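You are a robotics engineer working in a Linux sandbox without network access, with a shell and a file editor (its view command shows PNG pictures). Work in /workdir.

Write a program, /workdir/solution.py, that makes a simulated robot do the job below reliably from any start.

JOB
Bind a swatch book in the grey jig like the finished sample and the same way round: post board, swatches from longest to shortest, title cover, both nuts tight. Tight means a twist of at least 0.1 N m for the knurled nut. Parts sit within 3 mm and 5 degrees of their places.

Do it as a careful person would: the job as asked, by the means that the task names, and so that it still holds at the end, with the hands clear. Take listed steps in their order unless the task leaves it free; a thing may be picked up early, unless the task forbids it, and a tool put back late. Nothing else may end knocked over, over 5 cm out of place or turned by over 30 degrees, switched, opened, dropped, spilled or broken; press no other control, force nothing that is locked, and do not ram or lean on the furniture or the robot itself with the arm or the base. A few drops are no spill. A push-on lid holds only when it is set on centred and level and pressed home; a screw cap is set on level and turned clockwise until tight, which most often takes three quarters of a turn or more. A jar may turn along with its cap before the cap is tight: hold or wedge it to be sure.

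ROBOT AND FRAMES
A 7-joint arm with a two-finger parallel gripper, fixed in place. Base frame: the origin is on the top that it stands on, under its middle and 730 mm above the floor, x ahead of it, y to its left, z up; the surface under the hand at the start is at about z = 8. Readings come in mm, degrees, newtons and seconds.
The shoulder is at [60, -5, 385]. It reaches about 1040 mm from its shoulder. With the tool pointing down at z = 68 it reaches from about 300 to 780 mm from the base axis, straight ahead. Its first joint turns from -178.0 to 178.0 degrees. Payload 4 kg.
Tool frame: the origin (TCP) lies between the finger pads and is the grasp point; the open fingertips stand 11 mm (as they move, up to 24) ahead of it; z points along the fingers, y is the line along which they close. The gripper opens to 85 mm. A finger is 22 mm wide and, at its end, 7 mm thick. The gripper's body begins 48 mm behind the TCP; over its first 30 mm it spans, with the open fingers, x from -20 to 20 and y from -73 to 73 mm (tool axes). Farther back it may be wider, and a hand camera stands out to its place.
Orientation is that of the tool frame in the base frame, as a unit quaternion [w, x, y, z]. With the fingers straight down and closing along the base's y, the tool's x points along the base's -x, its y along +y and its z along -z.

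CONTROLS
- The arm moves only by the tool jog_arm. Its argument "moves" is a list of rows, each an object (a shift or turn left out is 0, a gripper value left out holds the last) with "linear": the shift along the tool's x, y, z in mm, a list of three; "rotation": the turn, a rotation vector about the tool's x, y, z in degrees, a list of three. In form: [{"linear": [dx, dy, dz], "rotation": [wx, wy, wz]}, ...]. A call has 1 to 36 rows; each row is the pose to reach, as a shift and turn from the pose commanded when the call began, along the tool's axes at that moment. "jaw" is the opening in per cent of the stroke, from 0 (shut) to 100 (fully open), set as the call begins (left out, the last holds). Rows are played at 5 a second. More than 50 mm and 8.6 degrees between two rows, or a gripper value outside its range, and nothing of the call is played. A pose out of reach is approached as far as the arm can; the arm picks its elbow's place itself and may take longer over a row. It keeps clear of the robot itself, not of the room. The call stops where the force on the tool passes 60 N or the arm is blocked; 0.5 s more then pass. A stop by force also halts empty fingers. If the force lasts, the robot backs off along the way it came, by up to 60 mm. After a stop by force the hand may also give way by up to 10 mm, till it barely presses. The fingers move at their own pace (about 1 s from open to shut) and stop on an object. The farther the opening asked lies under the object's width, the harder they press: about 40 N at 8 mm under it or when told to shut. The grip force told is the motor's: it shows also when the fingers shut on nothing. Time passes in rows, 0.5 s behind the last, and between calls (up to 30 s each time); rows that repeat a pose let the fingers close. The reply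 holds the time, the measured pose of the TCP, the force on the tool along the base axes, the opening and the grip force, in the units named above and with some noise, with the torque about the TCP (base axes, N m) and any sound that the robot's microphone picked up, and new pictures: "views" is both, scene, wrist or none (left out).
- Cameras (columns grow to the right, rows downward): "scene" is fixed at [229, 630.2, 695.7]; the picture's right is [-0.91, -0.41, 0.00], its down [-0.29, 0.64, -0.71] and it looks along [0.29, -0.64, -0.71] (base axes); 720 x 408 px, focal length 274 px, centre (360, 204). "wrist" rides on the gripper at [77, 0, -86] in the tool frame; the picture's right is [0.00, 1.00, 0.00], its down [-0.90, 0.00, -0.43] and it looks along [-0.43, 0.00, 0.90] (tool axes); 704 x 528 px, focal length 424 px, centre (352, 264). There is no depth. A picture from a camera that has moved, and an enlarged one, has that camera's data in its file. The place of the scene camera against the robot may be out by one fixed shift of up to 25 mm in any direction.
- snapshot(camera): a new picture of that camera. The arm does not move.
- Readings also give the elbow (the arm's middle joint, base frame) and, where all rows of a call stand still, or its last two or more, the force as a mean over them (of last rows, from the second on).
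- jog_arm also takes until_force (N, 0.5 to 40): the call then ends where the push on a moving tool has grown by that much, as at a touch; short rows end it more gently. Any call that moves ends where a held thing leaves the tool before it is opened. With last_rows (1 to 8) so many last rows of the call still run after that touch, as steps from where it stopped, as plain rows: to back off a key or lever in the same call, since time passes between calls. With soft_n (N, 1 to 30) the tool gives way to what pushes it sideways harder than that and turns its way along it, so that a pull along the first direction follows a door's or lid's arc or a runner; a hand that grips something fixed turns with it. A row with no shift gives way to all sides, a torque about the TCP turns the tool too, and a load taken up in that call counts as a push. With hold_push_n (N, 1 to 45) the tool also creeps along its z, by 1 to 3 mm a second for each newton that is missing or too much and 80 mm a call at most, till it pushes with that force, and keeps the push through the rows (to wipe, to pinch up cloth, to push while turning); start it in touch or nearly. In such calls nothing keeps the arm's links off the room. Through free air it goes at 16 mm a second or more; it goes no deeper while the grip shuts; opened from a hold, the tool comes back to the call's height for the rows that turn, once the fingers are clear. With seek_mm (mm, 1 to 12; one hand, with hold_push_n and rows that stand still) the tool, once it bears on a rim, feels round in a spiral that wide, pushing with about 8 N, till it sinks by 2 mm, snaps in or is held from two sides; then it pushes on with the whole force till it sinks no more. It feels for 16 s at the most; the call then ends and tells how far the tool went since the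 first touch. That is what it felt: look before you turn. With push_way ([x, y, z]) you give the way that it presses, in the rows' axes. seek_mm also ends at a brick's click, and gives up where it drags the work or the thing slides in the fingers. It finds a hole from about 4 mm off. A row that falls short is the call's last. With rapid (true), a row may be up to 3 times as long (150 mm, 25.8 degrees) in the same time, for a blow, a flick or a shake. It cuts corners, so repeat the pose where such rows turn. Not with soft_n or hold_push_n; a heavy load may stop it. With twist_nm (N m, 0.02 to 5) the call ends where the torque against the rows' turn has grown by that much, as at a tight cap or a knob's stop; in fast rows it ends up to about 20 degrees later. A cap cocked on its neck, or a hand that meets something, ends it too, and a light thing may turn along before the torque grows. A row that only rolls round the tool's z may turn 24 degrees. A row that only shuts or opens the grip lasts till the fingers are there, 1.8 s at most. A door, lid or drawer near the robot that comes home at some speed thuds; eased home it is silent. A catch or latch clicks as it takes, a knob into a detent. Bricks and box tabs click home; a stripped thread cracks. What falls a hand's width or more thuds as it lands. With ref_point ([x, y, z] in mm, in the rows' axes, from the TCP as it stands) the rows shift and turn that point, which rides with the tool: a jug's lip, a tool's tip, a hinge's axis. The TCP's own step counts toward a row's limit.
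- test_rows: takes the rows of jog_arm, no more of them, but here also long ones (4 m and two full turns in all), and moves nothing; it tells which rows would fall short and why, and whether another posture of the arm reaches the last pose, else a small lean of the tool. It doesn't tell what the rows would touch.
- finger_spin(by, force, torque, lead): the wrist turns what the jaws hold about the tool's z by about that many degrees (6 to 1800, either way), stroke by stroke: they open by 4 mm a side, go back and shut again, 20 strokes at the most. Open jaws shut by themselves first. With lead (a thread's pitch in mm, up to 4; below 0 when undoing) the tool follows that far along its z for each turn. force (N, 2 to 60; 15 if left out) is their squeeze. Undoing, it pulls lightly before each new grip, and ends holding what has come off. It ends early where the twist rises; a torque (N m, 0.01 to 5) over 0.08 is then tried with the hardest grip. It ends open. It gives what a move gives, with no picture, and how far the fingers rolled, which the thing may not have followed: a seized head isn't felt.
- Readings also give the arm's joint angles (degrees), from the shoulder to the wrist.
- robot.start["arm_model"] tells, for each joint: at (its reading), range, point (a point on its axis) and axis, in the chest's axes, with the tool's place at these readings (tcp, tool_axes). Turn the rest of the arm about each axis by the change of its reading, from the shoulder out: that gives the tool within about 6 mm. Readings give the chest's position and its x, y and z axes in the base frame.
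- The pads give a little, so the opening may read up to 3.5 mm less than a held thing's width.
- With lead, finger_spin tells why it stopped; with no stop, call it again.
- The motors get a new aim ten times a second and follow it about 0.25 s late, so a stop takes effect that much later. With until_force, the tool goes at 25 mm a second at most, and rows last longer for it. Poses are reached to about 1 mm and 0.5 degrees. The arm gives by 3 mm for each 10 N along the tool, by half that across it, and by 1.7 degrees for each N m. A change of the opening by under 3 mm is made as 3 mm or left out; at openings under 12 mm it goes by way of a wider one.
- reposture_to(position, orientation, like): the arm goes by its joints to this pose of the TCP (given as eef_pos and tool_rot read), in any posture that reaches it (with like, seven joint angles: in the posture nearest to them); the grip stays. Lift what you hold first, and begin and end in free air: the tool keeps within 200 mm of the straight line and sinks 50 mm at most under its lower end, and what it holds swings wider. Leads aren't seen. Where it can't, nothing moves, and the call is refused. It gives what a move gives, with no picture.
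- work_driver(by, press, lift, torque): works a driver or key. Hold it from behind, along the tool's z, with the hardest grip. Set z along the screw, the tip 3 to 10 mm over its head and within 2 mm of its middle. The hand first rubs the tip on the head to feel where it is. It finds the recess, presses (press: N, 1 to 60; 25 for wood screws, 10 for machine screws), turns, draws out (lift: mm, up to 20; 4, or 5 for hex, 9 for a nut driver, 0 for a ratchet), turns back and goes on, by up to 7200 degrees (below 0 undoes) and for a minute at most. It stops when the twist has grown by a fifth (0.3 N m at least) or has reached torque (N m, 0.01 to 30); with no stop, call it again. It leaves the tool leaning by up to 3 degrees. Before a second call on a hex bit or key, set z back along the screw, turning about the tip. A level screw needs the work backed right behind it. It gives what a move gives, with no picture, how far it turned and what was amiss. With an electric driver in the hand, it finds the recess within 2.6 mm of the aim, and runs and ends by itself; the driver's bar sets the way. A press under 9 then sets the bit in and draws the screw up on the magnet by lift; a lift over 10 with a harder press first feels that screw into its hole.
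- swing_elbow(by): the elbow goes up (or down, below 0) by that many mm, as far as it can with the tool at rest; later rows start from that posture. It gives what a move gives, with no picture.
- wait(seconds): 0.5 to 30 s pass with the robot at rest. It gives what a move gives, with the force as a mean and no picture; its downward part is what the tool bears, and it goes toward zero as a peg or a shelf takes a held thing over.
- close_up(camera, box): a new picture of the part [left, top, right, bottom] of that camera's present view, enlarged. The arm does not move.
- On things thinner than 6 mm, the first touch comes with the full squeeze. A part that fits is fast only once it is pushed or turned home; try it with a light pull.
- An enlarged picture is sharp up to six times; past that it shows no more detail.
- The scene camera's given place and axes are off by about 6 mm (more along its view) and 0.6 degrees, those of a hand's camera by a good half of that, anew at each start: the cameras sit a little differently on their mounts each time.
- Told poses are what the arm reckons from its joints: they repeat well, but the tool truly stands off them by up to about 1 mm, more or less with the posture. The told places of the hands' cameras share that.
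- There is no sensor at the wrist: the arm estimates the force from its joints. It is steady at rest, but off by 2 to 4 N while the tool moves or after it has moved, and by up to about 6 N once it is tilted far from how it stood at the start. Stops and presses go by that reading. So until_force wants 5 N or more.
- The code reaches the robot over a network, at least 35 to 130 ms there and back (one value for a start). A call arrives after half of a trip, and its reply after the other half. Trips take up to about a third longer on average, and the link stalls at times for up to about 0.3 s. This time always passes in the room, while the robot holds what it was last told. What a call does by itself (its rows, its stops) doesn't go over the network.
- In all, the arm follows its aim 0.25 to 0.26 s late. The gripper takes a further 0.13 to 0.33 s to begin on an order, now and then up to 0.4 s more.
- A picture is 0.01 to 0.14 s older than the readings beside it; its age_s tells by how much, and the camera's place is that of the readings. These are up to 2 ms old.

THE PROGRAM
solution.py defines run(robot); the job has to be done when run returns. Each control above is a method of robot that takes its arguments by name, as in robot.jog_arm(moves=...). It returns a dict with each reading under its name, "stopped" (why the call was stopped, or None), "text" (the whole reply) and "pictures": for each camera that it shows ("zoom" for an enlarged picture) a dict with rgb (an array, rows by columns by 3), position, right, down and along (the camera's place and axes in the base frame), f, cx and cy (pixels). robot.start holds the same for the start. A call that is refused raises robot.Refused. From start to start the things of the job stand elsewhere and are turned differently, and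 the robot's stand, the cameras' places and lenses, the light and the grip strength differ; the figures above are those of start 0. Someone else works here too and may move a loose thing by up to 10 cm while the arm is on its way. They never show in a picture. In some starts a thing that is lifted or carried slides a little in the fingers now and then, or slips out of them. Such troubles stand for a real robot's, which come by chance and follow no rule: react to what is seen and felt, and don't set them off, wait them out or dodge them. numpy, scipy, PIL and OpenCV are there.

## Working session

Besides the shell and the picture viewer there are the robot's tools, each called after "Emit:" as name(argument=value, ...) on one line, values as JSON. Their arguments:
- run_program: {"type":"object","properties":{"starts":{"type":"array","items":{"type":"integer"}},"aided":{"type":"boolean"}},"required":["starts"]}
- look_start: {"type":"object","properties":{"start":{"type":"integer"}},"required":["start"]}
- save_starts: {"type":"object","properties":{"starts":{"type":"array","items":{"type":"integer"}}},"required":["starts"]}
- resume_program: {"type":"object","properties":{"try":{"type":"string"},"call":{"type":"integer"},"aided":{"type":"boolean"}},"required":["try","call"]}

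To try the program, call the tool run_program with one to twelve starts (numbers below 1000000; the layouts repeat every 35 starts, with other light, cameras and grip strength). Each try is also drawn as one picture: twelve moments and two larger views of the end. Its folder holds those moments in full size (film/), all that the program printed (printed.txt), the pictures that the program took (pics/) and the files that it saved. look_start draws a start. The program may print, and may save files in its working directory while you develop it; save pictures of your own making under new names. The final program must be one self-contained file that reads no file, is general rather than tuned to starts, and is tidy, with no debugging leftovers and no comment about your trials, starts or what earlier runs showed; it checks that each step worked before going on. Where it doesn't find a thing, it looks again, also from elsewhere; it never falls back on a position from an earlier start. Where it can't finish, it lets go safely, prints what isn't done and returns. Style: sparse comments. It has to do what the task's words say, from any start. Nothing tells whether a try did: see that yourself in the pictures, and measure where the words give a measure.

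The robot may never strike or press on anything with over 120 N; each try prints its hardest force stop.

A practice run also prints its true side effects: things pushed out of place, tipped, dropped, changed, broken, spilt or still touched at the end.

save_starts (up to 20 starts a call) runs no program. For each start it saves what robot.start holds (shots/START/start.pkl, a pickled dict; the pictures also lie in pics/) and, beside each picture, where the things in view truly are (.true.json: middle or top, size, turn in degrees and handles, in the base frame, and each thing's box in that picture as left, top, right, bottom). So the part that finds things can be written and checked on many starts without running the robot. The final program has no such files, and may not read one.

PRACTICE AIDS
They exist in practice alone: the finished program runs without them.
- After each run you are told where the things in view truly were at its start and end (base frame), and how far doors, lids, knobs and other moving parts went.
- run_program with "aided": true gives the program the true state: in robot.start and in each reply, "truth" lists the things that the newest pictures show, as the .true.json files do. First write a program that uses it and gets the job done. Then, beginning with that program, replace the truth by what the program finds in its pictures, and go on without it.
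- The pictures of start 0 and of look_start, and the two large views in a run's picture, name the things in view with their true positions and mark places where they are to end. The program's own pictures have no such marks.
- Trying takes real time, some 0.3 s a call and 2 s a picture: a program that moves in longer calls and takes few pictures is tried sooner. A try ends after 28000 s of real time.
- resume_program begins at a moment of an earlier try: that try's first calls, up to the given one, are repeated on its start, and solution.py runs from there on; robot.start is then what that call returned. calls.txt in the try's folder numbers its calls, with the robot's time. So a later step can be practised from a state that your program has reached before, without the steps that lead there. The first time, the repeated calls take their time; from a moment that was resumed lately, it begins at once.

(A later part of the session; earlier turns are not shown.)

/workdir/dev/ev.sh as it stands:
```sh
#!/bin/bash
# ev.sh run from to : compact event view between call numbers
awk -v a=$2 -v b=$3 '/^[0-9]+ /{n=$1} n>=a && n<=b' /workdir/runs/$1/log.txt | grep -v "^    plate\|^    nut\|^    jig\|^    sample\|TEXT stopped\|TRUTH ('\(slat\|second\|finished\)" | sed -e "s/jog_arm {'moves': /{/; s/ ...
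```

Emit:
run_program(starts=[26,55,21,22,24,28,30,31,32,33,64,65], aided=true)

```text
start 26: the program ran to its end; ended at 1132 s after 391 calls; force stops 0; side effects: none; picture: runs/025_start26/film.png
truly, at the start (base frame, mm): post board middle [569.0, 304.0, 30.0], turned 50.0 degrees; paper swatch middle [286.0, 149.0, 10.0], turned 165.0 degrees; paper swatch middle [756.0, 193.0, 10.0], turned 163.0 degrees; paper swatch middle [328.0, 312.0, 10.0], turned 165.0 degrees; paper swatch middle [708.0, 33.0, 10.0], turned 163.0 degrees; paper swatch middle [265.0, 68.0, 10.0], turned 165.0 degrees; paper swatch middle [781.0, 274.0, 10.0], turned 163.0 degrees; paper swatch middle [732.0, 113.0, 10.0], turned 163.0 degrees; title cover middle [307.0, 230.0, 10.0], turned 165.0 degrees; knurled nut middle [462.0, -123.0, 6.0], turned 52.0 degrees; knurled nut middle [418.0, 108.0, 6.0], turned 45.0 degrees; finished sample middle [513.0, -24.0, 37.0], turned -178.0 degrees; second left window sash middle [539.0, -303.0, 585.0], turned to 0.0 degrees (shut 0.0, open 80.0); slat rest middle [744.0, 153.0, 4.0], turned 163.0 degrees
truly, at the end (base frame, mm): post board middle [530.0, 140.0, 31.0], turned 180.0 degrees; paper swatch middle [535.0, 140.0, 13.0], turned 180.0 degrees; paper swatch middle [539.0, 140.0, 18.0], turned 180.0 degrees; paper swatch middle [545.0, 140.0, 22.0], turned 179.0 degrees; paper swatch middle [550.0, 139.0, 27.0], turned 180.0 degrees; paper swatch middle [555.0, 140.0, 31.0], turned 180.0 degrees; paper swatch middle [560.0, 139.0, 36.0], turned 180.0 degrees; paper swatch middle [565.0, 140.0, 40.0], turned 180.0 degrees; title cover middle [570.0, 140.0, 44.0], turned 180.0 degrees; knurled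 nut middle [539.0, 125.0, 51.0], turned 62.0 degrees; knurled nut middle [601.0, 125.0, 51.0], turned -93.0 degrees; finished sample middle [513.0, -24.0, 37.0], turned -178.0 degrees; slat rest middle [531.0, 320.0, 4.0], turned -180.0 degrees; slat rest middle [744.0, 154.0, 4.0], turned 163.0 degrees; slat rest middle [296.0, 191.0, 4.0], turned 165.0 degrees
truly, parts that move: second left window sash turns from 0 (shut) to 80 (open) degrees: 0 at the start, 0 to 0 on the way, 0 at the end
The swatch book is bound and both nuts are tight.

start 55: the program ran to its end; ended at 980 s after 352 calls; force stops 0; side effects: none; picture: runs/025_start55/film.png
truly, at the start (base frame, mm): post board middle [483.0, 235.0, 27.0], turned 95.0 degrees; paper swatch middle [217.0, 126.0, 10.0], turned 172.0 degrees; paper swatch middle [697.0, 174.0, 10.0], turned -177.0 degrees; paper swatch middle [239.0, 293.0, 10.0], turned 172.0 degrees; paper swatch middle [705.0, 6.0, 10.0], turned -177.0 degrees; paper swatch middle [206.0, 43.0, 10.0], turned 172.0 degrees; paper swatch middle [693.0, 258.0, 10.0], turned -177.0 degrees; paper swatch middle [701.0, 90.0, 10.0], turned -177.0 degrees; title cover middle [228.0, 210.0, 10.0], turned 172.0 degrees; knurled nut middle [592.0, 61.0, 6.0], turned -129.0 degrees; knurled nut middle [445.0, -6.0, 6.0], turned -63.0 degrees; slat rest middle [481.0, 290.0, 4.0], turned -176.0 degrees; slat rest middle [223.0, 168.0, 4.0], turned 172.0 degrees; finished sample middle [418.0, -103.0, 37.0], turned 169.0 degrees; slat rest middle [699.0, 132.0, 4.0], turned -177.0 degrees
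truly, at the end (base frame, mm): post board middle [480.0, 90.0, 31.0], turned 180.0 degrees; paper swatch middle [485.0, 90.0, 13.0], turned 180.0 degrees; paper swatch middle [490.0, 90.0, 18.0], turned 180.0 degrees; paper swatch middle [495.0, 90.0, 22.0], turned 180.0 degrees; paper swatch middle [500.0, 90.0, 27.0], turned 180.0 degrees; paper swatch middle [505.0, 90.0, 31.0], turned 180.0 degrees; paper swatch middle [510.0, 90.0, 36.0], turned 180.0 degrees; paper swatch middle [515.0, 90.0, 40.0], turned 180.0 degrees; title cover middle [520.0, 90.0, 44.0], turned 180.0 degrees; knurled nut middle [551.0, 75.0, 51.0], turned -112.0 degrees; knurled nut middle [489.0, 75.0, 51.0], turned -83.0 degrees; finished sample middle [418.0, -103.0, 37.0], turned 169.0 degrees; slat rest middle [481.0, 290.0, 4.0], turned -176.0 degrees; slat rest middle [700.0, 130.0, 4.0], turned -177.0 degrees; slat rest middle [223.0, 174.0, 4.0], turned 172.0 degrees
truly, parts that move: second left window sash turns from 0 (shut) to 80 (open) degrees: 0 at the start, 0 to 0 on the way, 0 at the end
The swatch book is bound and both nuts are tight.

start 21: the program ran to its end; ended at 1062 s after 327 calls; force stops 0; side effects: none; picture: runs/025_start21/film.png
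truly, at the start (base frame, mm): post board middle [599.0, 199.0, 31.0], turned -119.0 degrees; paper swatch middle [309.0, 77.0, 10.0], turned 165.0 degrees; paper swatch middle [753.0, 136.0, 10.0], turned 176.0 degrees; paper swatch middle [352.0, 240.0, 10.0], turned 165.0 degrees; paper swatch middle [740.0, -31.0, 10.0], turned 176.0 degrees; paper swatch middle [287.0, -4.0, 10.0], turned 165.0 degrees; paper swatch middle [759.0, 220.0, 10.0], turned 176.0 degrees; paper swatch middle [747.0, 52.0, 10.0], turned 176.0 degrees; title cover middle [330.0, 159.0, 10.0], turned 165.0 degrees; knurled nut middle [408.0, -159.0, 6.0], turned -46.0 degrees; knurled nut middle [604.0, 104.0, 6.0], turned 127.0 degrees; slat rest middle [320.0, 118.0, 4.0], turned 165.0 degrees; slat rest middle [530.0, 220.0, 4.0], turned 180.0 degrees; finished sample middle [546.0, -104.0, 37.0], turned -156.0 degrees
truly, at the end (base frame, mm): post board middle [530.0, 40.0, 31.0], turned 180.0 degrees; paper swatch middle [535.0, 40.0, 13.0], turned 180.0 degrees; paper swatch middle [540.0, 40.0, 18.0], turned 180.0 degrees; paper swatch middle [545.0, 40.0, 22.0], turned 180.0 degrees; paper swatch middle [550.0, 40.0, 27.0], turned 180.0 degrees; paper swatch middle [556.0, 40.0, 31.0], turned 179.0 degrees; paper swatch middle [561.0, 40.0, 36.0], turned 179.0 degrees; paper swatch middle [566.0, 40.0, 40.0], turned 179.0 degrees; title cover middle [570.0, 40.0, 44.0], turned 179.0 degrees; knurled nut middle [539.0, 25.0, 51.0], turned -88.0 degrees; knurled nut middle [601.0, 25.0, 51.0], turned 62.0 degrees; finished sample middle [546.0, -104.0, 37.0], turned -156.0 degrees; slat rest middle [530.0, 220.0, 4.0], turned -180.0 degrees; slat rest middle [750.0, 94.0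, 4.0], turned 176.0 degrees; slat rest middle [320.0, 118.0, 4.0], turned 165.0 degrees
The swatch book is bound and both nuts are tight.

start 22: the program ran to its end; ended at 1289 s after 480 calls; force stops 0; side effects: none; picture: runs/025_start22/film.png
truly, at the start (base frame, mm): post board middle [543.0, 329.0, 31.0], turned -156.0 degrees; paper swatch middle [312.0, 150.0, 10.0], turned -177.0 degrees; paper swatch middle [738.0, 209.0, 10.0], turned -164.0 degrees; paper swatch middle [304.0, 318.0, 10.0], turned -177.0 degrees; paper swatch middle [783.0, 47.0, 10.0], turned -164.0 degrees; paper swatch middle [316.0, 66.0, 10.0], turned -177.0 degrees; paper swatch middle [715.0, 290.0, 10.0], turned -164.0 degrees; paper swatch middle [760.0, 128.0, 10.0], turned -164.0 degrees; title cover middle [308.0, 234.0, 10.0], turned -177.0 degrees; knurled nut middle [611.0, 78.0, 6.0], turned 84.0 degrees; knurled nut middle [597.0, 227.0, 6.0], turned 176.0 degrees; slat rest middle [310.0, 192.0, 4.0], turned -177.0 degrees; slat rest middle [530.0, 320.0, 4.0], turned 180.0 degrees
truly, at the end (base frame, mm): post board middle [530.0, 140.0, 31.0], turned 180.0 degrees; paper swatch middle [535.0, 140.0, 13.0], turned 180.0 degrees; paper swatch middle [540.0, 141.0, 18.0], turned 180.0 degrees; paper swatch middle [545.0, 141.0, 22.0], turned 180.0 degrees; paper swatch middle [550.0, 139.0, 27.0], turned -180.0 degrees; paper swatch middle [555.0, 140.0, 31.0], turned 180.0 degrees; paper swatch middle [560.0, 140.0, 36.0], turned 179.0 degrees; paper swatch middle [565.0, 140.0, 40.0], turned 179.0 degrees; title cover middle [570.0, 140.0, 44.0], turned 180.0 degrees; knurled nut middle [601.0, 125.0, 51.0], turned 18.0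 degrees; knurled nut middle [539.0, 125.0, 51.0], turned -69.0 degrees; finished sample middle [511.0, 4.0, 37.0], turned -178.0 degrees; slat rest middle [531.0, 320.0, 4.0], turned 179.0 degrees; slat rest middle [749.0, 169.0, 4.0], turned -164.0 degrees; slat rest middle [310.0, 192.0, 4.0], turned -177.0 degrees
truly, parts that move: second left window sash turns from 0 (shut) to 80 (open) degrees: 0 at the start, 0 to 0 on the way, 0 at the end
The swatch book is bound and both nuts are tight.

start 24: the program ran to its end; ended at 988 s after 322 calls; force stops 0; side effects: none; picture: runs/025_start24/film.png
truly, at the start (base frame, mm): post board middle [462.0, 276.0, 30.0], turned 177.0 degrees; paper swatch middle [242.0, 119.0, 10.0], turned 179.0 degrees; paper swatch middle [695.0, 179.0, 10.0], turned 173.0 degrees; paper swatch middle [245.0, 287.0, 10.0], turned 179.0 degrees; paper swatch middle [675.0, 12.0, 10.0], turned 173.0 degrees; paper swatch middle [240.0, 35.0, 10.0], turned 179.0 degrees; paper swatch middle [704.0, 262.0, 10.0], turned 173.0 degrees; paper swatch middle [685.0, 95.0, 10.0], turned 173.0 degrees; title cover middle [243.0, 203.0, 10.0], turned 179.0 degrees; knurled nut middle [552.0, 74.0, 6.0], turned 113.0 degrees; knurled nut middle [367.0, 344.0, 6.0], turned -78.0 degrees; second left window sash middle [489.0, -303.0, 585.0], turned to 0.0 degrees (shut 0.0, open 80.0); second left window handle middle [235.0, -229.0, 447.0], turned to 0.0 degrees (shut 0.0, open 90.0); finished sample middle [431.0, -61.0, 37.0], turned -157.0 degrees
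truly, at the end (base frame, mm): post board middle [480.0, 140.0, 31.0], turned 180.0 degrees; paper swatch middle [485.0, 140.0, 13.0], turned -180.0 degrees; paper swatch middle [490.0, 139.0, 18.0], turned 180.0 degrees; paper swatch middle [494.0, 140.0, 22.0], turned 180.0 degrees; paper swatch middle [500.0, 140.0, 27.0], turned -180.0 degrees; paper swatch middle [505.0, 140.0, 31.0], turned -180.0 degrees; paper swatch middle [510.0, 140.0, 36.0], turned -180.0 degrees; paper swatch middle [515.0, 140.0, 40.0], turned -180.0 degrees; title cover middle [520.0, 140.0, 44.0], turned 180.0 degrees; knurled nut middle [551.0, 125.0, 51.0], turned 42.0 degrees; knurled nut middle [489.0, 125.0, 51.0], turned -128.0 degrees; finished sample middle [431.0, -61.0, 37.0], turned -157.0 degrees; slat rest middle [480.0, 320.0, 4.0], turned 180.0 degrees; slat rest middle [689.0, 136.0, 4.0], turned 173.0 degrees; slat rest middle [242.0, 162.0, 4.0], turned 179.0 degrees
truly, parts that move: second left window sash turns from 0 (shut) to 80 (open) degrees: 0 at the start, 0 to 0 on the way, 0 at the end; second left window handle turns from 0 (shut) to 90 (open) degrees: 0 at the start, 0 to 0 on the way, 0 at the end
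The swatch book is bound and both nuts are tight.

start 28: the program ran to its end; ended at 1098 s after 354 calls; force stops 0; side effects: none; picture: runs/025_start28/film.png
truly, at the start (base frame, mm): post board middle [584.0, 318.0, 31.0], turned -165.0 degrees; paper swatch middle [307.0, 114.0, 10.0], turned 170.0 degrees; paper swatch middle [729.0, 111.0, 10.0], turned 174.0 degrees; paper swatch middle [337.0, 280.0, 10.0], turned 170.0 degrees; paper swatch middle [711.0, -56.0, 10.0], turned 174.0 degrees; paper swatch middle [292.0, 32.0, 10.0], turned 170.0 degrees; paper swatch middle [738.0, 194.0, 10.0], turned 174.0 degrees; paper swatch middle [720.0, 27.0, 10.0], turned 174.0 degrees; title cover middle [322.0, 197.0, 10.0], turned 170.0 degrees; knurled nut middle [441.0, 226.0, 6.0], turned -101.0 degrees; knurled nut middle [596.0, 204.0, 6.0], turned 38.0 degrees; finished sample middle [503.0, -61.0, 37.0], turned -176.0 degrees; second left window handle middle [285.0, -229.0, 447.0], turned to 0.0 degrees (shut 0.0, open 90.0); slat rest middle [314.0, 156.0, 4.0], turned 170.0 degrees; slat rest middle [530.0, 320.0, 4.0], turned -180.0 degrees; slat rest middle [725.0, 69.0, 4.0], turned 174.0 degrees
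truly, at the end (base frame, mm): post board middle [530.0, 140.0, 31.0], turned 180.0 degrees; paper swatch middle [535.0, 140.0, 13.0], turned 180.0 degrees; paper swatch middle [540.0, 140.0, 18.0], turned 180.0 degrees; paper swatch middle [545.0, 140.0, 22.0], turned -180.0 degrees; paper swatch middle [550.0, 141.0, 27.0], turned 180.0 degrees; paper swatch middle [555.0, 140.0, 31.0], turned 180.0 degrees; paper swatch middle [559.0, 141.0, 36.0], turned 180.0 degrees; paper swatch middle [565.0, 141.0, 40.0], turned 180.0 degrees; title cover middle [570.0, 140.0, 44.0], turned 180.0 degrees; knurled nut middle [539.0, 125.0, 51.0], turned -127.0 degrees; knurled nut middle [601.0, 125.0, 51.0], turned -70.0 degrees; finished sample middle [503.0, -61.0, 37.0], turned -176.0 degrees; slat rest middle [725.0, 69.0, 4.0], turned 174.0 degrees; slat rest middle [530.0, 320.0, 4.0], turned 180.0 degrees; slat rest middle [314.0, 156.0, 4.0], turned 170.0 degrees
truly, parts that move: second left window handle turns from 0 (shut) to 90 (open) degrees: 0 at the start, 0 to 0 on the way, 0 at the end; second left window sash turns from 0 (shut) to 80 (open) degrees: 0 at the start, 0 to 0 on the way, 0 at the end
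The swatch book is bound and both nuts are tight.

start 30: the program ran to its end; ended at 867 s after 281 calls; force stops 0; side effects: none; picture: runs/025_start30/film.png
truly, at the start (base frame, mm): post board middle [475.0, 248.0, 28.0], turned -149.0 degrees; paper swatch middle [286.0, 173.0, 10.0], turned -179.0 degrees; paper swatch middle [775.0, 259.0, 10.0], turned 176.0 degrees; paper swatch middle [285.0, 341.0, 10.0], turned -179.0 degrees; paper swatch middle [764.0, 91.0, 10.0], turned 176.0 degrees; paper swatch middle [287.0, 89.0, 10.0], turned -179.0 degrees; paper swatch middle [780.0, 343.0, 10.0], turned 176.0 degrees; paper swatch middle [769.0, 175.0, 10.0], turned 176.0 degrees; title cover middle [285.0, 257.0, 10.0], turned -179.0 degrees; knurled nut middle [567.0, 71.0, 6.0], turned -101.0 degrees; knurled nut middle [427.0, 83.0, 6.0], turned 27.0 degrees; finished sample middle [539.0, -45.0, 37.0], turned 174.0 degrees; slat rest middle [286.0, 215.0, 4.0], turned -179.0 degrees; slat rest middle [530.0, 320.0, 4.0], turned 180.0 degrees
truly, at the end (base frame, mm): post board middle [530.0, 140.0, 31.0], turned 180.0 degrees; paper swatch middle [535.0, 140.0, 13.0], turned 180.0 degrees; paper swatch middle [540.0, 140.0, 18.0], turned 180.0 degrees; paper swatch middle [545.0, 139.0, 22.0], turned 180.0 degrees; paper swatch middle [550.0, 140.0, 27.0], turned 180.0 degrees; paper swatch middle [554.0, 140.0, 31.0], turned 180.0 degrees; paper swatch middle [560.0, 140.0, 36.0], turned 179.0 degrees; paper swatch middle [565.0, 140.0, 40.0], turned 180.0 degrees; title cover middle [570.0, 139.0, 44.0], turned 180.0 degrees; knurled nut middle [601.0, 125.0, 51.0], turned -154.0 degrees; knurled nut middle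 [539.0, 125.0, 51.0], turned -1.0 degrees; finished sample middle [539.0, -45.0, 37.0], turned 174.0 degrees; slat rest middle [530.0, 320.0, 4.0], turned 180.0 degrees; slat rest middle [773.0, 216.0, 4.0], turned 176.0 degrees; slat rest middle [286.0, 215.0, 4.0], turned -179.0 degrees
truly, parts that move: second left window sash turns from 0 (shut) to 80 (open) degrees: 0 at the start, 0 to 0 on the way, 0 at the end
The swatch book is bound and both nuts are tight.

start 31: the program ran to its end; ended at 1182 s after 409 calls; force stops 0; side effects: none; picture: runs/025_start31/film.png
truly, at the start (base frame, mm): post board middle [575.0, 346.0, 31.0], turned 3.0 degrees; paper swatch middle [280.0, 142.0, 10.0], turned 169.0 degrees; paper swatch middle [741.0, 159.0, 10.0], turned 179.0 degrees; paper swatch middle [312.0, 307.0, 10.0], turned 169.0 degrees; paper swatch middle [738.0, -9.0, 10.0], turned 179.0 degrees; paper swatch middle [264.0, 60.0, 10.0], turned 169.0 degrees; paper swatch middle [742.0, 243.0, 10.0], turned 179.0 degrees; paper swatch middle [740.0, 75.0, 10.0], turned 179.0 degrees; title cover middle [296.0, 225.0, 10.0], turned 169.0 degrees; knurled nut middle [435.0, 324.0, 6.0], turned -66.0 degrees; knurled nut middle [418.0, 95.0, 6.0], turned -47.0 degrees; slat rest middle [530.0, 320.0, 4.0], turned 180.0 degrees; slat rest middle [288.0, 184.0, 4.0], turned 169.0 degrees
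truly, at the end (base frame, mm): post board middle [530.0, 140.0, 31.0], turned 180.0 degrees; paper swatch middle [535.0, 140.0, 13.0], turned -180.0 degrees; paper swatch middle [541.0, 140.0, 18.0], turned 180.0 degrees; paper swatch middle [546.0, 140.0, 22.0], turned 180.0 degrees; paper swatch middle [551.0, 141.0, 27.0], turned 180.0 degrees; paper swatch middle [556.0, 140.0, 31.0], turned 180.0 degrees; paper swatch middle [561.0, 140.0, 36.0], turned 180.0 degrees; paper swatch middle [566.0, 140.0, 40.0], turned 180.0 degrees; title cover middle [571.0, 140.0, 44.0], turned 180.0 degrees; knurled nut middle [539.0, 125.0, 51.0], turned 62.0 degrees; knurled nut middle [601.0, 125.0, 51.0], turned -93.0 degrees; finished sample middle [522.0, -37.0, 37.0], turned 145.0 degrees; slat rest middle [530.0, 320.0, 4.0], turned 180.0 degrees; slat rest middle [740.0, 117.0, 4.0], turned 179.0 degrees; slat rest middle [288.0, 184.0, 4.0], turned 169.0 degrees
truly, parts that move: second left window handle turns from 0 (shut) to 90 (open) degrees: 0 at the start, 0 to 0 on the way, 0 at the end; second left window sash turns from 0 (shut) to 80 (open) degrees: 0 at the start, 0 to 0 on the way, 0 at the end
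The swatch book is bound and both nuts are tight.

start 32: the program ran to its end; ended at 1401 s after 494 calls; force stops 0; side effects: none; picture: runs/025_start32/film.png
truly, at the start (base frame, mm): post board middle [533.0, 299.0, 31.0], turned 17.0 degrees; paper swatch middle [283.0, 139.0, 10.0], turned 166.0 degrees; paper swatch middle [730.0, 246.0, 10.0], turned 178.0 degrees; paper swatch middle [325.0, 302.0, 10.0], turned 166.0 degrees; paper swatch middle [724.0, 78.0, 10.0], turned 178.0 degrees; paper swatch middle [263.0, 57.0, 10.0], turned 166.0 degrees; paper swatch middle [733.0, 330.0, 10.0], turned 178.0 degrees; paper swatch middle [727.0, 162.0, 10.0], turned 178.0 degrees; title cover middle [304.0, 220.0, 10.0], turned 166.0 degrees; knurled nut middle [638.0, 386.0, 6.0], turned 152.0 degrees; finished sample middle [575.0, -61.0, 37.0], turned -165.0 degrees; slat rest middle [518.0, 302.0, 4.0], turned 163.0 degrees; slat rest middle [728.0, 204.0, 4.0], turned 178.0 degrees; slat rest middle [294.0, 180.0, 4.0], turned 166.0 degrees
truly, at the end (base frame, mm): post board middle [530.0, 140.0, 31.0], turned 180.0 degrees; paper swatch middle [535.0, 140.0, 13.0], turned -180.0 degrees; paper swatch middle [540.0, 140.0, 18.0], turned -180.0 degrees; paper swatch middle [545.0, 141.0, 22.0], turned -180.0 degrees; paper swatch middle [550.0, 140.0, 27.0], turned -180.0 degrees; paper swatch middle [555.0, 141.0, 31.0], turned -180.0 degrees; paper swatch middle [560.0, 141.0, 36.0], turned 180.0 degrees; paper swatch middle [565.0, 141.0, 40.0], turned 180.0 degrees; title cover middle [570.0, 141.0, 44.0], turned 180.0 degrees; knurled nut middle [539.0, 125.0, 51.0], turned -59.0 degrees; knurled nut middle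 [601.0, 125.0, 51.0], turned 166.0 degrees; finished sample middle [575.0, -61.0, 37.0], turned -165.0 degrees; slat rest middle [519.0, 302.0, 4.0], turned 163.0 degrees; slat rest middle [728.0, 204.0, 4.0], turned 178.0 degrees; slat rest middle [282.0, 181.0, 4.0], turned 170.0 degrees
truly, parts that move: second left window sash turns from 0 (shut) to 80 (open) degrees: 0 at the start, 0 to 0 on the way, 0 at the end
The swatch book is bound and both nuts are tight.

start 33: the program ran to its end; ended at 1495 s after 410 calls; force stops 0; side effects: none; picture: runs/025_start33/film.png
truly, at the start (base frame, mm): post board middle [519.0, -154.0, 31.0], turned -106.0 degrees; paper swatch middle [274.0, -201.0, 10.0], turned -171.0 degrees; paper swatch middle [730.0, -43.0, 10.0], turned 173.0 degrees; paper swatch middle [247.0, -35.0, 10.0], turned -171.0 degrees; paper swatch middle [711.0, -210.0, 10.0], turned 173.0 degrees; paper swatch middle [288.0, -284.0, 10.0], turned -171.0 degrees; paper swatch middle [739.0, 40.0, 10.0], turned 173.0 degrees; paper swatch middle [720.0, -127.0, 10.0], turned 173.0 degrees; title cover middle [261.0, -118.0, 10.0], turned -171.0 degrees; knurled nut middle [827.0, -154.0, 6.0], turned 32.0 degrees; knurled nut middle [424.0, -207.0, 6.0], turned -146.0 degrees; finished sample middle [515.0, -328.0, 37.0], turned -177.0 degrees; slat rest middle [530.0, 20.0, 4.0], turned -180.0 degrees; slat rest middle [725.0, -85.0, 4.0], turned 173.0 degrees; slat rest middle [267.0, -160.0, 4.0], turned -171.0 degrees
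truly, at the end (base frame, mm): post board middle [530.0, -160.0, 31.0], turned 180.0 degrees; paper swatch middle [534.0, -160.0, 13.0], turned 180.0 degrees; paper swatch middle [539.0, -160.0, 18.0], turned 180.0 degrees; paper swatch middle [544.0, -160.0, 22.0], turned 180.0 degrees; paper swatch middle [549.0, -160.0, 27.0], turned 180.0 degrees; paper swatch middle [554.0, -160.0, 31.0], turned -180.0 degrees; paper swatch middle [559.0, -160.0, 36.0], turned -180.0 degrees; paper swatch middle [564.0, -160.0, 40.0], turned 180.0 degrees; title cover middle [570.0, -160.0, 44.0], turned 179.0 degrees; knurled nut middle [601.0, -175.0, 51.0], turned 32.0 degrees; knurled nut middle [539.0, -175.0, 51.0], turned -50.0 degrees; finished sample middle [515.0, -328.0, 37.0], turned -177.0 degrees; slat rest middle [530.0, 20.0, 4.0], turned -180.0 degrees; slat rest middle [725.0, -85.0, 4.0], turned 173.0 degrees; slat rest middle [267.0, -160.0, 4.0], turned -171.0 degrees
solution.py:952: UserWarning: Gimbal lock detected. Setting third angle to zero since it is not possible to uniquely determine all angles.
  fits = [NutFit(frame((x, y, level + NUT_R), turn("z", yaw) @ turn("y", 90)), [view], ON_SIDE, 2.5, solids)
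The swatch book is bound and both nuts are tight.

start 64: the program ran to its end; ended at 962 s after 323 calls; force stops 0; side effects: none; picture: runs/025_start64/film.png
truly, at the start (base frame, mm): post board middle [457.0, 92.0, 31.0], turned 179.0 degrees; paper swatch middle [237.0, -207.0, 10.0], turned 161.0 degrees; paper swatch middle [724.0, -85.0, 10.0], turned -177.0 degrees; paper swatch middle [293.0, -49.0, 10.0], turned 161.0 degrees; paper swatch middle [731.0, -253.0, 10.0], turned -177.0 degrees; paper swatch middle [210.0, -287.0, 10.0], turned 161.0 degrees; paper swatch middle [720.0, -1.0, 10.0], turned -177.0 degrees; paper swatch middle [727.0, -169.0, 10.0], turned -177.0 degrees; title cover middle [265.0, -128.0, 10.0], turned 161.0 degrees; knurled nut middle [560.0, -53.0, 6.0], turned 154.0 degrees; knurled nut middle [610.0, -50.0, 6.0], turned 152.0 degrees; second left window handle middle [235.0, -479.0, 447.0], turned to 0.0 degrees (shut 0.0, open 90.0); finished sample middle [488.0, -296.0, 37.0], turned -153.0 degrees; slat rest middle [251.0, -168.0, 4.0], turned 161.0 degrees; second left window sash middle [489.0, -553.0, 585.0], turned to 0.0 degrees (shut 0.0, open 80.0)
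truly, at the end (base frame, mm): post board middle [480.0, -110.0, 31.0], turned 180.0 degrees; paper swatch middle [485.0, -110.0, 13.0], turned 180.0 degrees; paper swatch middle [490.0, -111.0, 18.0], turned 180.0 degrees; paper swatch middle [495.0, -111.0, 22.0], turned 180.0 degrees; paper swatch middle [500.0, -111.0, 27.0], turned 180.0 degrees; paper swatch middle [505.0, -111.0, 31.0], turned 180.0 degrees; paper swatch middle [510.0, -110.0, 36.0], turned 180.0 degrees; paper swatch middle [515.0, -110.0, 40.0], turned 180.0 degrees; title cover middle [520.0, -110.0, 44.0], turned 180.0 degrees; knurled nut middle [551.0, -125.0, 51.0], turned -160.0 degrees; knurled nut middle [489.0, -125.0, 51.0], turned 116.0 degrees; finished sample middle [488.0, -296.0, 37.0], turned -153.0 degrees; slat rest middle [457.0, 92.0, 4.0], turned 179.0 degrees; slat rest middle [725.0, -127.0, 4.0], turned -177.0 degrees; slat rest middle [251.0, -167.0, 4.0], turned 161.0 degrees
truly, parts that move: second left window handle turns from 0 (shut) to 90 (open) degrees: 0 at the start, 0 to 0 on the way, 0 at the end; second left window sash turns from 0 (shut) to 80 (open) degrees: 0 at the start, 0 to 0 on the way, 0 at the end
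The swatch book is bound and both nuts are tight.

start 65: the program ran to its end; ended at 903 s after 303 calls; force stops 0; side effects: none; picture: runs/025_start65/film.png
truly, at the start (base frame, mm): post board middle [475.0, 248.0, 28.0], turned -149.0 degrees; paper swatch middle [286.0, 173.0, 10.0], turned -179.0 degrees; paper swatch middle [775.0, 259.0, 10.0], turned 176.0 degrees; paper swatch middle [285.0, 341.0, 10.0], turned -179.0 degrees; paper swatch middle [764.0, 91.0, 10.0], turned 176.0 degrees; paper swatch middle [287.0, 89.0, 10.0], turned -179.0 degrees; paper swatch middle [780.0, 343.0, 10.0], turned 176.0 degrees; paper swatch middle [769.0, 175.0, 10.0], turned 176.0 degrees; title cover middle [285.0, 257.0, 10.0], turned -179.0 degrees; knurled nut middle [567.0, 71.0, 6.0], turned -101.0 degrees; knurled nut middle [427.0, 83.0, 6.0], turned 27.0 degrees; second left window handle middle [285.0, -229.0, 447.0], turned to 0.0 degrees (shut 0.0, open 90.0); second left window sash middle [539.0, -303.0, 585.0], turned to 0.0 degrees (shut 0.0, open 80.0); finished sample middle [539.0, -45.0, 37.0], turned 174.0 degrees
truly, at the end (base frame, mm): post board middle [530.0, 140.0, 31.0], turned -180.0 degrees; paper swatch middle [535.0, 140.0, 13.0], turned -180.0 degrees; paper swatch middle [540.0, 141.0, 18.0], turned -180.0 degrees; paper swatch middle [545.0, 141.0, 22.0], turned 180.0 degrees; paper swatch middle [549.0, 140.0, 27.0], turned 180.0 degrees; paper swatch middle [555.0, 140.0, 31.0], turned 180.0 degrees; paper swatch middle [560.0, 141.0, 36.0], turned 180.0 degrees; paper swatch middle [565.0, 140.0, 40.0], turned 180.0 degrees; title cover middle [570.0, 141.0, 44.0], turned 180.0 degrees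; knurled nut middle [539.0, 125.0, 51.0], turned -161.0 degrees; knurled nut middle [601.0, 125.0, 51.0], turned -2.0 degrees; finished sample middle [539.0, -45.0, 37.0], turned 174.0 degrees; slat rest middle [530.0, 320.0, 4.0], turned -180.0 degrees; slat rest middle [773.0, 217.0, 4.0], turned 176.0 degrees; slat rest middle [286.0, 216.0, 4.0], turned -179.0 degrees
truly, parts that move: second left window handle turns from 0 (shut) to 90 (open) degrees: 0 at the start, 0 to 0 on the way, 0 at the end; second left window sash turns from 0 (shut) to 80 (open) degrees: 0 at the start, 0 to 0 on the way, 0 at the end
The swatch book is bound and both nuts are tight.
```

```bash
cd /workdir; cp -r src src_v3g; for r in runs/025_*; do echo "== $(basename $r) drags $(grep -c '^## drag' $r/log.txt) spins $(grep -c finger_spin $r/log.txt) presses $(grep -c '^## pressed' $r/log.txt)"; awk '/^[0-9]+ /{n=$1} /TROUBLE/ && !/INJECTED/{print "   ", n, $0}' $r/log.txt | cut -c1-160; done
```

```text
== 025_start21 drags 0 spins 7 presses 0
== 025_start22 drags 1 spins 6 presses 0
    15 ## TROUBLE ('post board',) the arm stopped: stopped in row 8: the held thing left the tool; the commanded pose is now the measured one
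    25 ## TROUBLE ('post board',) the post board is not properly in the fingers
    68 ## TROUBLE ('purple swatch',) the arm stopped: stopped in row 4: the held thing left the tool; the commanded pose is now the measured one
    92 ## TROUBLE ('purple swatch',) the arm stopped: stopped in row 5: the held thing left the tool; the commanded pose is now the measured one
    122 ## TROUBLE ('blue swatch',) the arm stopped: stopped in row 5: the held thing left the tool; the commanded pose is now the measured one
    253 ## TROUBLE ('pink swatch',) the pink swatch has moved
    270 ## TROUBLE ('pink swatch',) the pink swatch lay face down
== 025_start24 drags 1 spins 6 presses 0
    158 ## TROUBLE ('pink swatch',) the arm stopped: stopped in row 4: the held thing left the tool; the commanded pose is now the measured one
    210 ## TROUBLE ('title cover',) PRETEND flipped
    227 ## TROUBLE ('title cover',) the title cover lay face down
== 025_start26 drags 1 spins 6 presses 0
    196 ## TROUBLE ('title cover',) PRETEND flipped
    221 ## TROUBLE ('title cover',) the title cover lay face down
== 025_start28 drags 0 spins 7 presses 0
    43 ## TROUBLE ('purple swatch',) the arm stopped: stopped in row 8: the held thing left the tool; the commanded pose is now the measured one
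    234 ## TROUBLE ('title cover',) the fingers missed the title cover
    262 ## TROUBLE (0,) the arm stopped: stopped in row 9: the held thing left the tool; the commanded pose is now the measured one
== 025_start30 drags 0 spins 6 presses 0
== 025_start31 drags 1 spins 6 presses 0
    56 ## TROUBLE ('purple swatch',) the arm stopped: stopped in row 3: the held thing left the tool; the commanded pose is now the measured one
    65 ## TROUBLE ('purple swatch',) the fingers missed the purple swatch
    75 ## TROUBLE ('purple swatch',) the fingers missed the purple swatch
    362 ## TROUBLE (1,) the fingers missed the nut
== 025_start32 drags 3 spins 6 presses 0
    16 ## TROUBLE ('post board',) the arm stopped: stopped in row 7: the held thing left the tool; the commanded pose is now the measured one
    244 ## TROUBLE ('title cover',) PRETEND flipped
    262 ## TROUBLE ('title cover',) the title cover lay face down
    342 ## TROUBLE (0,) the arm stopped: stopped in row 4: the held thing left the tool; the commanded pose is now the measured one
    430 ## TROUBLE (1,) the arm stopped: stopped in row 4: the held thing left the tool; the commanded pose is now the measured one
== 025_start33 drags 0 spins 6 presses 0
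    130 ## TROUBLE ('orange swatch',) the orange swatch cannot be reached
    162 ## TROUBLE ('orange swatch',) the orange swatch cannot be reached
    209 ## TROUBLE ('red swatch',) the arm stopped: stopped in row 6: the held thing left the tool; the commanded pose is now the measured one
    255 ## TROUBLE (0,) the arm stopped: stopped in row 4: the held thing left the tool; the commanded pose is now the measured one
    316 ## TROUBLE (1,) the arm stopped: stopped in row 5: the held thing left the tool; the commanded pose is now the measured one
== 025_start55 drags 0 spins 6 presses 0
    31 ## TROUBLE ('purple swatch',) the arm stopped: stopped in row 8: the held thing left the tool; the commanded pose is now the measured one
    72 ## TROUBLE ('blue swatch',) the arm stopped: stopped in row 8: the held thing left the tool; the commanded pose is now the measured one
    185 ## TROUBLE ('pink swatch',) the arm stopped: stopped in row 8: the held thing left the tool; the commanded pose is now the measured one
    246 ## TROUBLE ('title cover',) the arm stopped: stopped in row 8: the held thing left the tool; the commanded pose is now the measured one
== 025_start64 drags 1 spins 6 presses 0
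    211 ## TROUBLE ('title cover',) the title cover has moved
    218 ## TROUBLE ('title cover',) something is in the way beside the title cover
    224 ## TROUBLE ('title cover',) something is in the way beside the title cover
== 025_start65 drags 1 spins 6 presses 0
```

```bash
cd /workdir; grep -c "left the tool; the" runs/02[0-5]_*/log.txt | tr '\n' ' ' | sed -e 's#runs/##g; s#/log.txt##g'; echo; bash dev/ev.sh 025_start33 96 175 "T ('knurled\|T ('post\|T ('title" | grep -v "paper swatch', (1[013-6]" | head -190
```

```text
020_start52:0 020_start53:0 020_start54:0 020_start55:0 020_start56:8 020_start57:0 020_start58:0 020_start59:0 020_start60:3 020_start61:0 020_start62:0 020_start63:0 021_start33:0 021_start41:0 021_start45:6 021_start49:0 021_start56:0 021_start57:0 022_start0:6 022_start1:0 022_start10:0 022_start11:0 022_start2:0 022_start3:4 022_start4:0 022_start5:0 022_start6:3 022_start7:0 022_start8:0 022_start9:9 023_start1:2 023_start10:0 023_start12:2 023_start13:8 023_start14:0 023_start15:11 023_start16:5 023_start17:3 023_start18:3 023_start19:0 023_start2:0 023_start20:0 024_start16:5 024_start21:0 024_start22:6 024_start23:0 024_start24:0 024_start25:2 024_start26:0 024_start27:0 024_start29:8 024_start34:0 024_start51:3 024_start55:0 025_start21:2 025_start22:12 025_start24:3 025_start26:0 025_start28:6 025_start30:0 025_start31:5 025_start32:9 025_start33:9 025_start55:16 025_start64:0 025_start65:0 
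96 {4, jaw: 77.5} [550.2, -159.3, 43.4] F [0.8, -0.3, 2] w 66.5 0.1 
97 {2} [549.8, -159.6, 58] F [0.5, -0.4, -0.2] w 66.5 0.1 
98 {2} [549.5, -159.4, 100.8] F [-0.3, -0.8, 0.1] w 66.5 0.0 
99 {5, jaw: 100, V} [550, -159.7, 124.9] F [1.4, -0.3, 1.6] w 85.2 0.1 
## seated yellow swatch [ 0.34 0.83 0.33 -0.05 -0.01 -0.11] 0.81
100 {1} [549.2, -159.4, 135] F [1.4, 0, 0] w 85.2 0.1 
101 {8, jaw: 100, V} [710.1, -211.7, 230.2] F [0.7, -0.7, 2.2] w 85.2 0.2 
102 {5, jaw: 100, V} [659.6, -211.5, 230] F [1.8, 0.4, 1.8] w 85.2 0.0 
103 {11, jaw: 100, V} [485.8, -80.3, 440] F [3.7, 0.3, 2.2] w 85.2 0.1 
104 {9, jaw: 100, V} [665.7, -79.9, 300] F [2.1, 1.9, 2.9] w 85.2 0.0 
## grip orange swatch [-15. 0. 18.99 180. 0. 0. ] 115.2
105 {18, jaw: 77.5, V} [543.7, -1.6, 174.3] F [1, -1.6, 1.6] w 66.5 0.0 
106 {18, jaw: 100, V} [505, 20.6, 230.2] F [1.2, -0.1, 1.4] w 85.2 0.1 
107 {5, jaw: 100, V} [455.4, 20.8, 230.1] F [2.9, 0.2, 2.2] w 85.2 0.0 
108 {9, jaw: 100, V} [485.9, -80.1, 440] F [2.7, 0, 2.3] w 85.2 0.1 
109 {9, jaw: 100, V} [666.5, -80.1, 299.8] F [1.8, -0.5, 2.6] w 85.2 0.0 
## grip orange swatch [-15. 0. 18.99 180. 0. 0. ] 115.2
110 {18, jaw: 77.5, V} [543.6, -1.3, 174.6] F [1.4, -0.8, 1.4] w 66.5 0.1 
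111 {18, jaw: 100, V} [505.7, 20.5, 230] F [1.6, -0.7, 2.5] w 85.2 0.0 
112 {5, jaw: 100, V} [455.3, 20.6, 230.7] F [2.3, 0.9, 2.8] w 85.2 0.1 
113 {9, jaw: 100, V} [485.9, -80.3, 440] F [2.4, 1.5, 2.2] w 85.2 0.1 
## grip orange swatch [-15. 0. 18.99 180. 0. 0. ] 0.2
114 {10, jaw: 77.5, V} [535.1, -11.6, 176.1] F [1.1, -1.4, 0.9] w 66.5 0.1 
115 {6, jaw: 100, V} [524.1, 7.4, 230.2] F [1.3, 0.9, 2.3] w 85.2 0.0 
116 {5, jaw: 100, V} [474.3, 6.9, 230.3] F [1.4, -0.1, 2.9] w 85.2 0.0 
117 {9, jaw: 100, V} [486.3, -80, 440.2] F [2.5, 0.2, 2.7] w 85.2 0.1 
## grip orange swatch [-15. 0. 18.99 180. 0. 0. ] 115.9
118 {18, jaw: 77.5, V} [536.3, -2.1, 183.4] F [0.4, -0.9, 1.2] w 66.5 0.1 
119 {18, jaw: 100, V} [494, 20, 230.1] F [-0.1, 1.5, 2.4] w 85.2 0.1 
120 {5, jaw: 100, V} [443.6, 20.3, 229.8] F [4.2, -1.2, 2.3] w 85.2 0.1 
121 {9, jaw: 100, V} [486.5, -80.3, 439.9] F [2.5, 1.1, 1.7] w 85.2 0.0 
## grip orange swatch [-18.22 0. 19.49 180. 8. 0. ] 233.0
122 {18, jaw: 77.5, V} [540.4, -45.4, 135] F [1.2, -1, 2.8] w 66.5 0.0 
123 {17, jaw: 100, V} [501.8, -4.3, 229.8] F [1, -0.7, 2.7] w 85.2 0.0 
124 {5, jaw: 100, V} [452.5, -4.7, 229.6] F [0.9, 1, 2.2] w 85.2 0.1 
125 {9, jaw: 100, V} [486.3, -80.1, 439.6] F [1.8, 0.5, 3.6] w 85.2 0.1 
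## grip orange swatch [-15. 0. 18.99 180. 0. 0. ] 0.2
126 {10, jaw: 77.5, V} [557.8, -8.6, 181.9] F [0.6, -1.6, 2] w 66.5 0.1 
127 {7, jaw: 100, V} [524.6, 6, 229.7] F [1.6, 1.3, 3.7] w 85.2 0.0 
128 {5, jaw: 100, V} [474.3, 5.8, 229.5] F [3.5, 0.4, 3.3] w 85.2 0.0 
129 {9, jaw: 100, V} [486, -80.7, 439.5] F [2.1, 1.4, 3.9] w 85.2 0.1 
130 {9, jaw: 100, V} [666.4, -80.4, 299.2] F [3, -0.3, 2.6] w 85.2 0.0 
## TROUBLE ('orange swatch',) the orange swatch cannot be reached
131 {2} [657.9, -80, 317.5] F [3, 1, 2.2] w 85.2 0.0 
## grip orange swatch [-15. 0. 18.99 180. 0. 0. ] 115.2
132 {18, jaw: 77.5, V} [543.9, -2, 174.3] F [1.2, -1.1, 1.9] w 66.5 0.0 
133 {18, jaw: 100, V} [504.9, 20.6, 230.4] F [1.7, -1, 3.7] w 85.2 0.0 
134 {5, jaw: 100, V} [455.2, 20.5, 230.4] F [2.4, 0.9, 1.3] w 85.2 0.1 
135 {9, jaw: 100, V} [486.2, -80.7, 440.3] F [3, 0.5, 2.5] w 85.2 0.0 
## grip orange swatch [-12.22 0. 19.49 180. 8. 0. ] 233.3
136 {18, jaw: 77.5, V} [539.7, -45.7, 135.9] F [1.3, -0.4, 2] w 66.5 0.0 
137 {17, jaw: 100, V} [502.3, -4.6, 230.3] F [1.2, -0.5, 1.6] w 85.2 0.1 
138 {5, jaw: 100, V} [451.9, -4, 230.1] F [3, 0.4, 2.9] w 85.2 0.0 
139 {9, jaw: 100, V} [486.5, -80.3, 439.9] F [2.7, -0.1, 2.3] w 85.2 0.1 
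140 {9, jaw: 100, V} [666.1, -80.3, 299.8] F [4.1, 1.1, 2.2] w 85.2 0.0 
## grip orange swatch [-15. 0. 18.99 180. 0. 0. ] 115.2
141 {18, jaw: 77.5, V} [543.8, -2.3, 175.7] F [1, -0.6, 2.1] w 66.5 0.0 
142 {18, jaw: 100, V} [505.7, 20, 230.6] F [2.4, -0.6, 2.1] w 85.2 0.1 
143 {5, jaw: 100, V} [455.6, 20.2, 230.5] F [1.6, 0.1, 1.6] w 85.2 0.0 
144 {9, jaw: 100, V} [486.7, -80.5, 439.8] F [3, 0.1, 3.7] w 85.2 0.0 
## grip orange swatch [-15. 0. 18.99 180. 0. 0. ] 0.2
145 {10, jaw: 77.5, V} [540.4, -2.8, 178.7] F [1.6, 0.1, 2.8] w 66.5 0.1 
146 {6, jaw: 100, V} [524.6, 6.8, 230.6] F [1.8, 1.4, 1.4] w 85.2 0.1 
147 {5, jaw: 100, V} [474.9, 7, 230.5] F [1.7, -0.2, 1.8] w 85.2 0.0 
148 {9, jaw: 100, V} [487, -80.9, 440.2] F [2.5, 0.4, 2.4] w 85.2 0.1 
149 {9, jaw: 100, V} [666.3, -80.6, 299.8] F [2.4, 0.7, 2.7] w 85.2 0.0 
## grip orange swatch [-15. 0. 18.99 180. 0. 0. ] 115.3
150 {18, jaw: 77.5, V} [543.7, -2.7, 173.4] F [1.1, -0.6, 1.5] w 66.5 0.1 
151 {18, jaw: 100, V} [505.3, 20.4, 230.1] F [2.3, 1.5, 1.5] w 85.2 0.0 
152 {5, jaw: 100, V} [455.3, 20, 229.8] F [1.8, 1.2, 1.1] w 85.2 0.0 
153 {9, jaw: 100, V} [486.9, -80.8, 439.8] F [4, 1.1, 3.6] w 85.2 0.0 
## grip orange swatch [-15. 0. 18.99 180. 0. 0. ] 0.2
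154 {11, jaw: 77.5, V} [590.1, -7.7, 163.8] F [0, -1.6, -0.7] w 66.5 0.1 
155 {9, jaw: 100, V} [529.5, 7.8, 229.7] F [2.7, 1.4, 1.8] w 85.2 0.1 
156 {5, jaw: 100, V} [479.5, 8.3, 229.9] F [2.9, 1.5, 1.6] w 85.2 0.0 
157 {9, jaw: 100, V} [486.9, -80.7, 439.6] F [3, 1.4, 1.6] w 85.2 0.1 
158 {9, jaw: 100, V} [666.5, -80.4, 299.4] F [3.7, 1.2, 2.1] w 85.2 0.0 
159 {7, jaw: 100, V} [666.3, 29.3, 239.8] F [2.1, 0.5, 1.9] w 85.2 0.1 
160 {9, jaw: 100, V} [666, -190.7, 240.1] F [1.5, 0.4, 2.6] w 85.2 0.1 
161 {7, jaw: 100, V} [516.3, -190.3, 239.9] F [1.8, 0.3, 0.5] w 85.2 0.0 
162 {6, jaw: 100, V} [407, -190.3, 239.8] F [1.4, -0.4, -0.3] w 85.2 0.0 
## TROUBLE ('orange swatch',) the orange swatch cannot be reached
163 {2} [406.9, -190.8, 260.3] F [1.9, -0.2, -0.2] w 85.2 0.0 
## grip orange swatch [-15. 0. 18.99 180. 0. 0. ] 0.8
164 {8, jaw: 77.5, V} [287.3, -284.4, 151.8] F [1.1, -0.6, 1.7] w 66.5 0.0 
## hover orange swatch [ 302.38 -281.08 8.24 -0. -0.12 9.42] 0.93
## grip orange swatch [-15. 0. 18.99 180. 0. 0. ] 0.8
165 {6, jaw: 77.5, V} [286.9, -284.1, 50.1] F [1, -0.8, 1.7] w 66.5 0.0 
## close orange swatch [ 302.61 -280.91 8.22 -0.21 -0.14 9.42] 0.87
166 {1} [288.1, -284.3, 41.3] F [-0.3, -0.2, 0.9] w 66.5 0.1 
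167 {6, uf: 6.0} [287.5, -283.4, 23.9] F [1.2, -0.4, 1.6] w 66.5 0.0 
168 {1} [287.7, -283.4, 27.3] F [1.2, -0.4, 0.1] w 66.5 0.0 
169 {5, jaw: 56.9} [287.6, -283.3, 27.3] F [1.1, -0.6, 0.1] w 54.0 17.1 
170 {8} [287.1, -283, 103.8] F [1.3, 1.1, 0.1] w 54.0 17.7 
171 {18, V} [523.4, -97.4, 103] F [0.9, -0.7, 2] w 54.0 17.7 
 T ('paper swatch', (124, 54, 4)) ([524, -98, 86], -180, 0, [84, 89])
## held orange swatch [-14.92 -0.11 19.33 179.69 -0.05 -0. ] 0.8
## posts [-0.17 -0.37 0. 0. 0. -0.45] 0.83 [-0.25 0. 0.01 -0. 0. -0.32] 0.86 77
172 {4} [554, -159.5, 91.3] F [0.3, -0.2, 1.1] w 54.0 17.5 
173 {4, V} [554.7, -159.8, 79.3] F [1.7, -0.8, 0.4] w 54.0 17.5 
 T ('paper swatch', (124, 54, 4)) ([555, -160, 62], 180, 0, [60, 65])
## held orange swatch [-14.94 -0.12 19.21 179.71 0.05 0.01] 0.84
174 {2} [554.1, -159.2, 76.4] F [1.3, 0.4, 0.1] w 54.0 17.6 
175 {7, uf: 6.0} [554.5, -159.9, 67.3] F [0, -0.4, 0.9] w 54.0 17.9 
```

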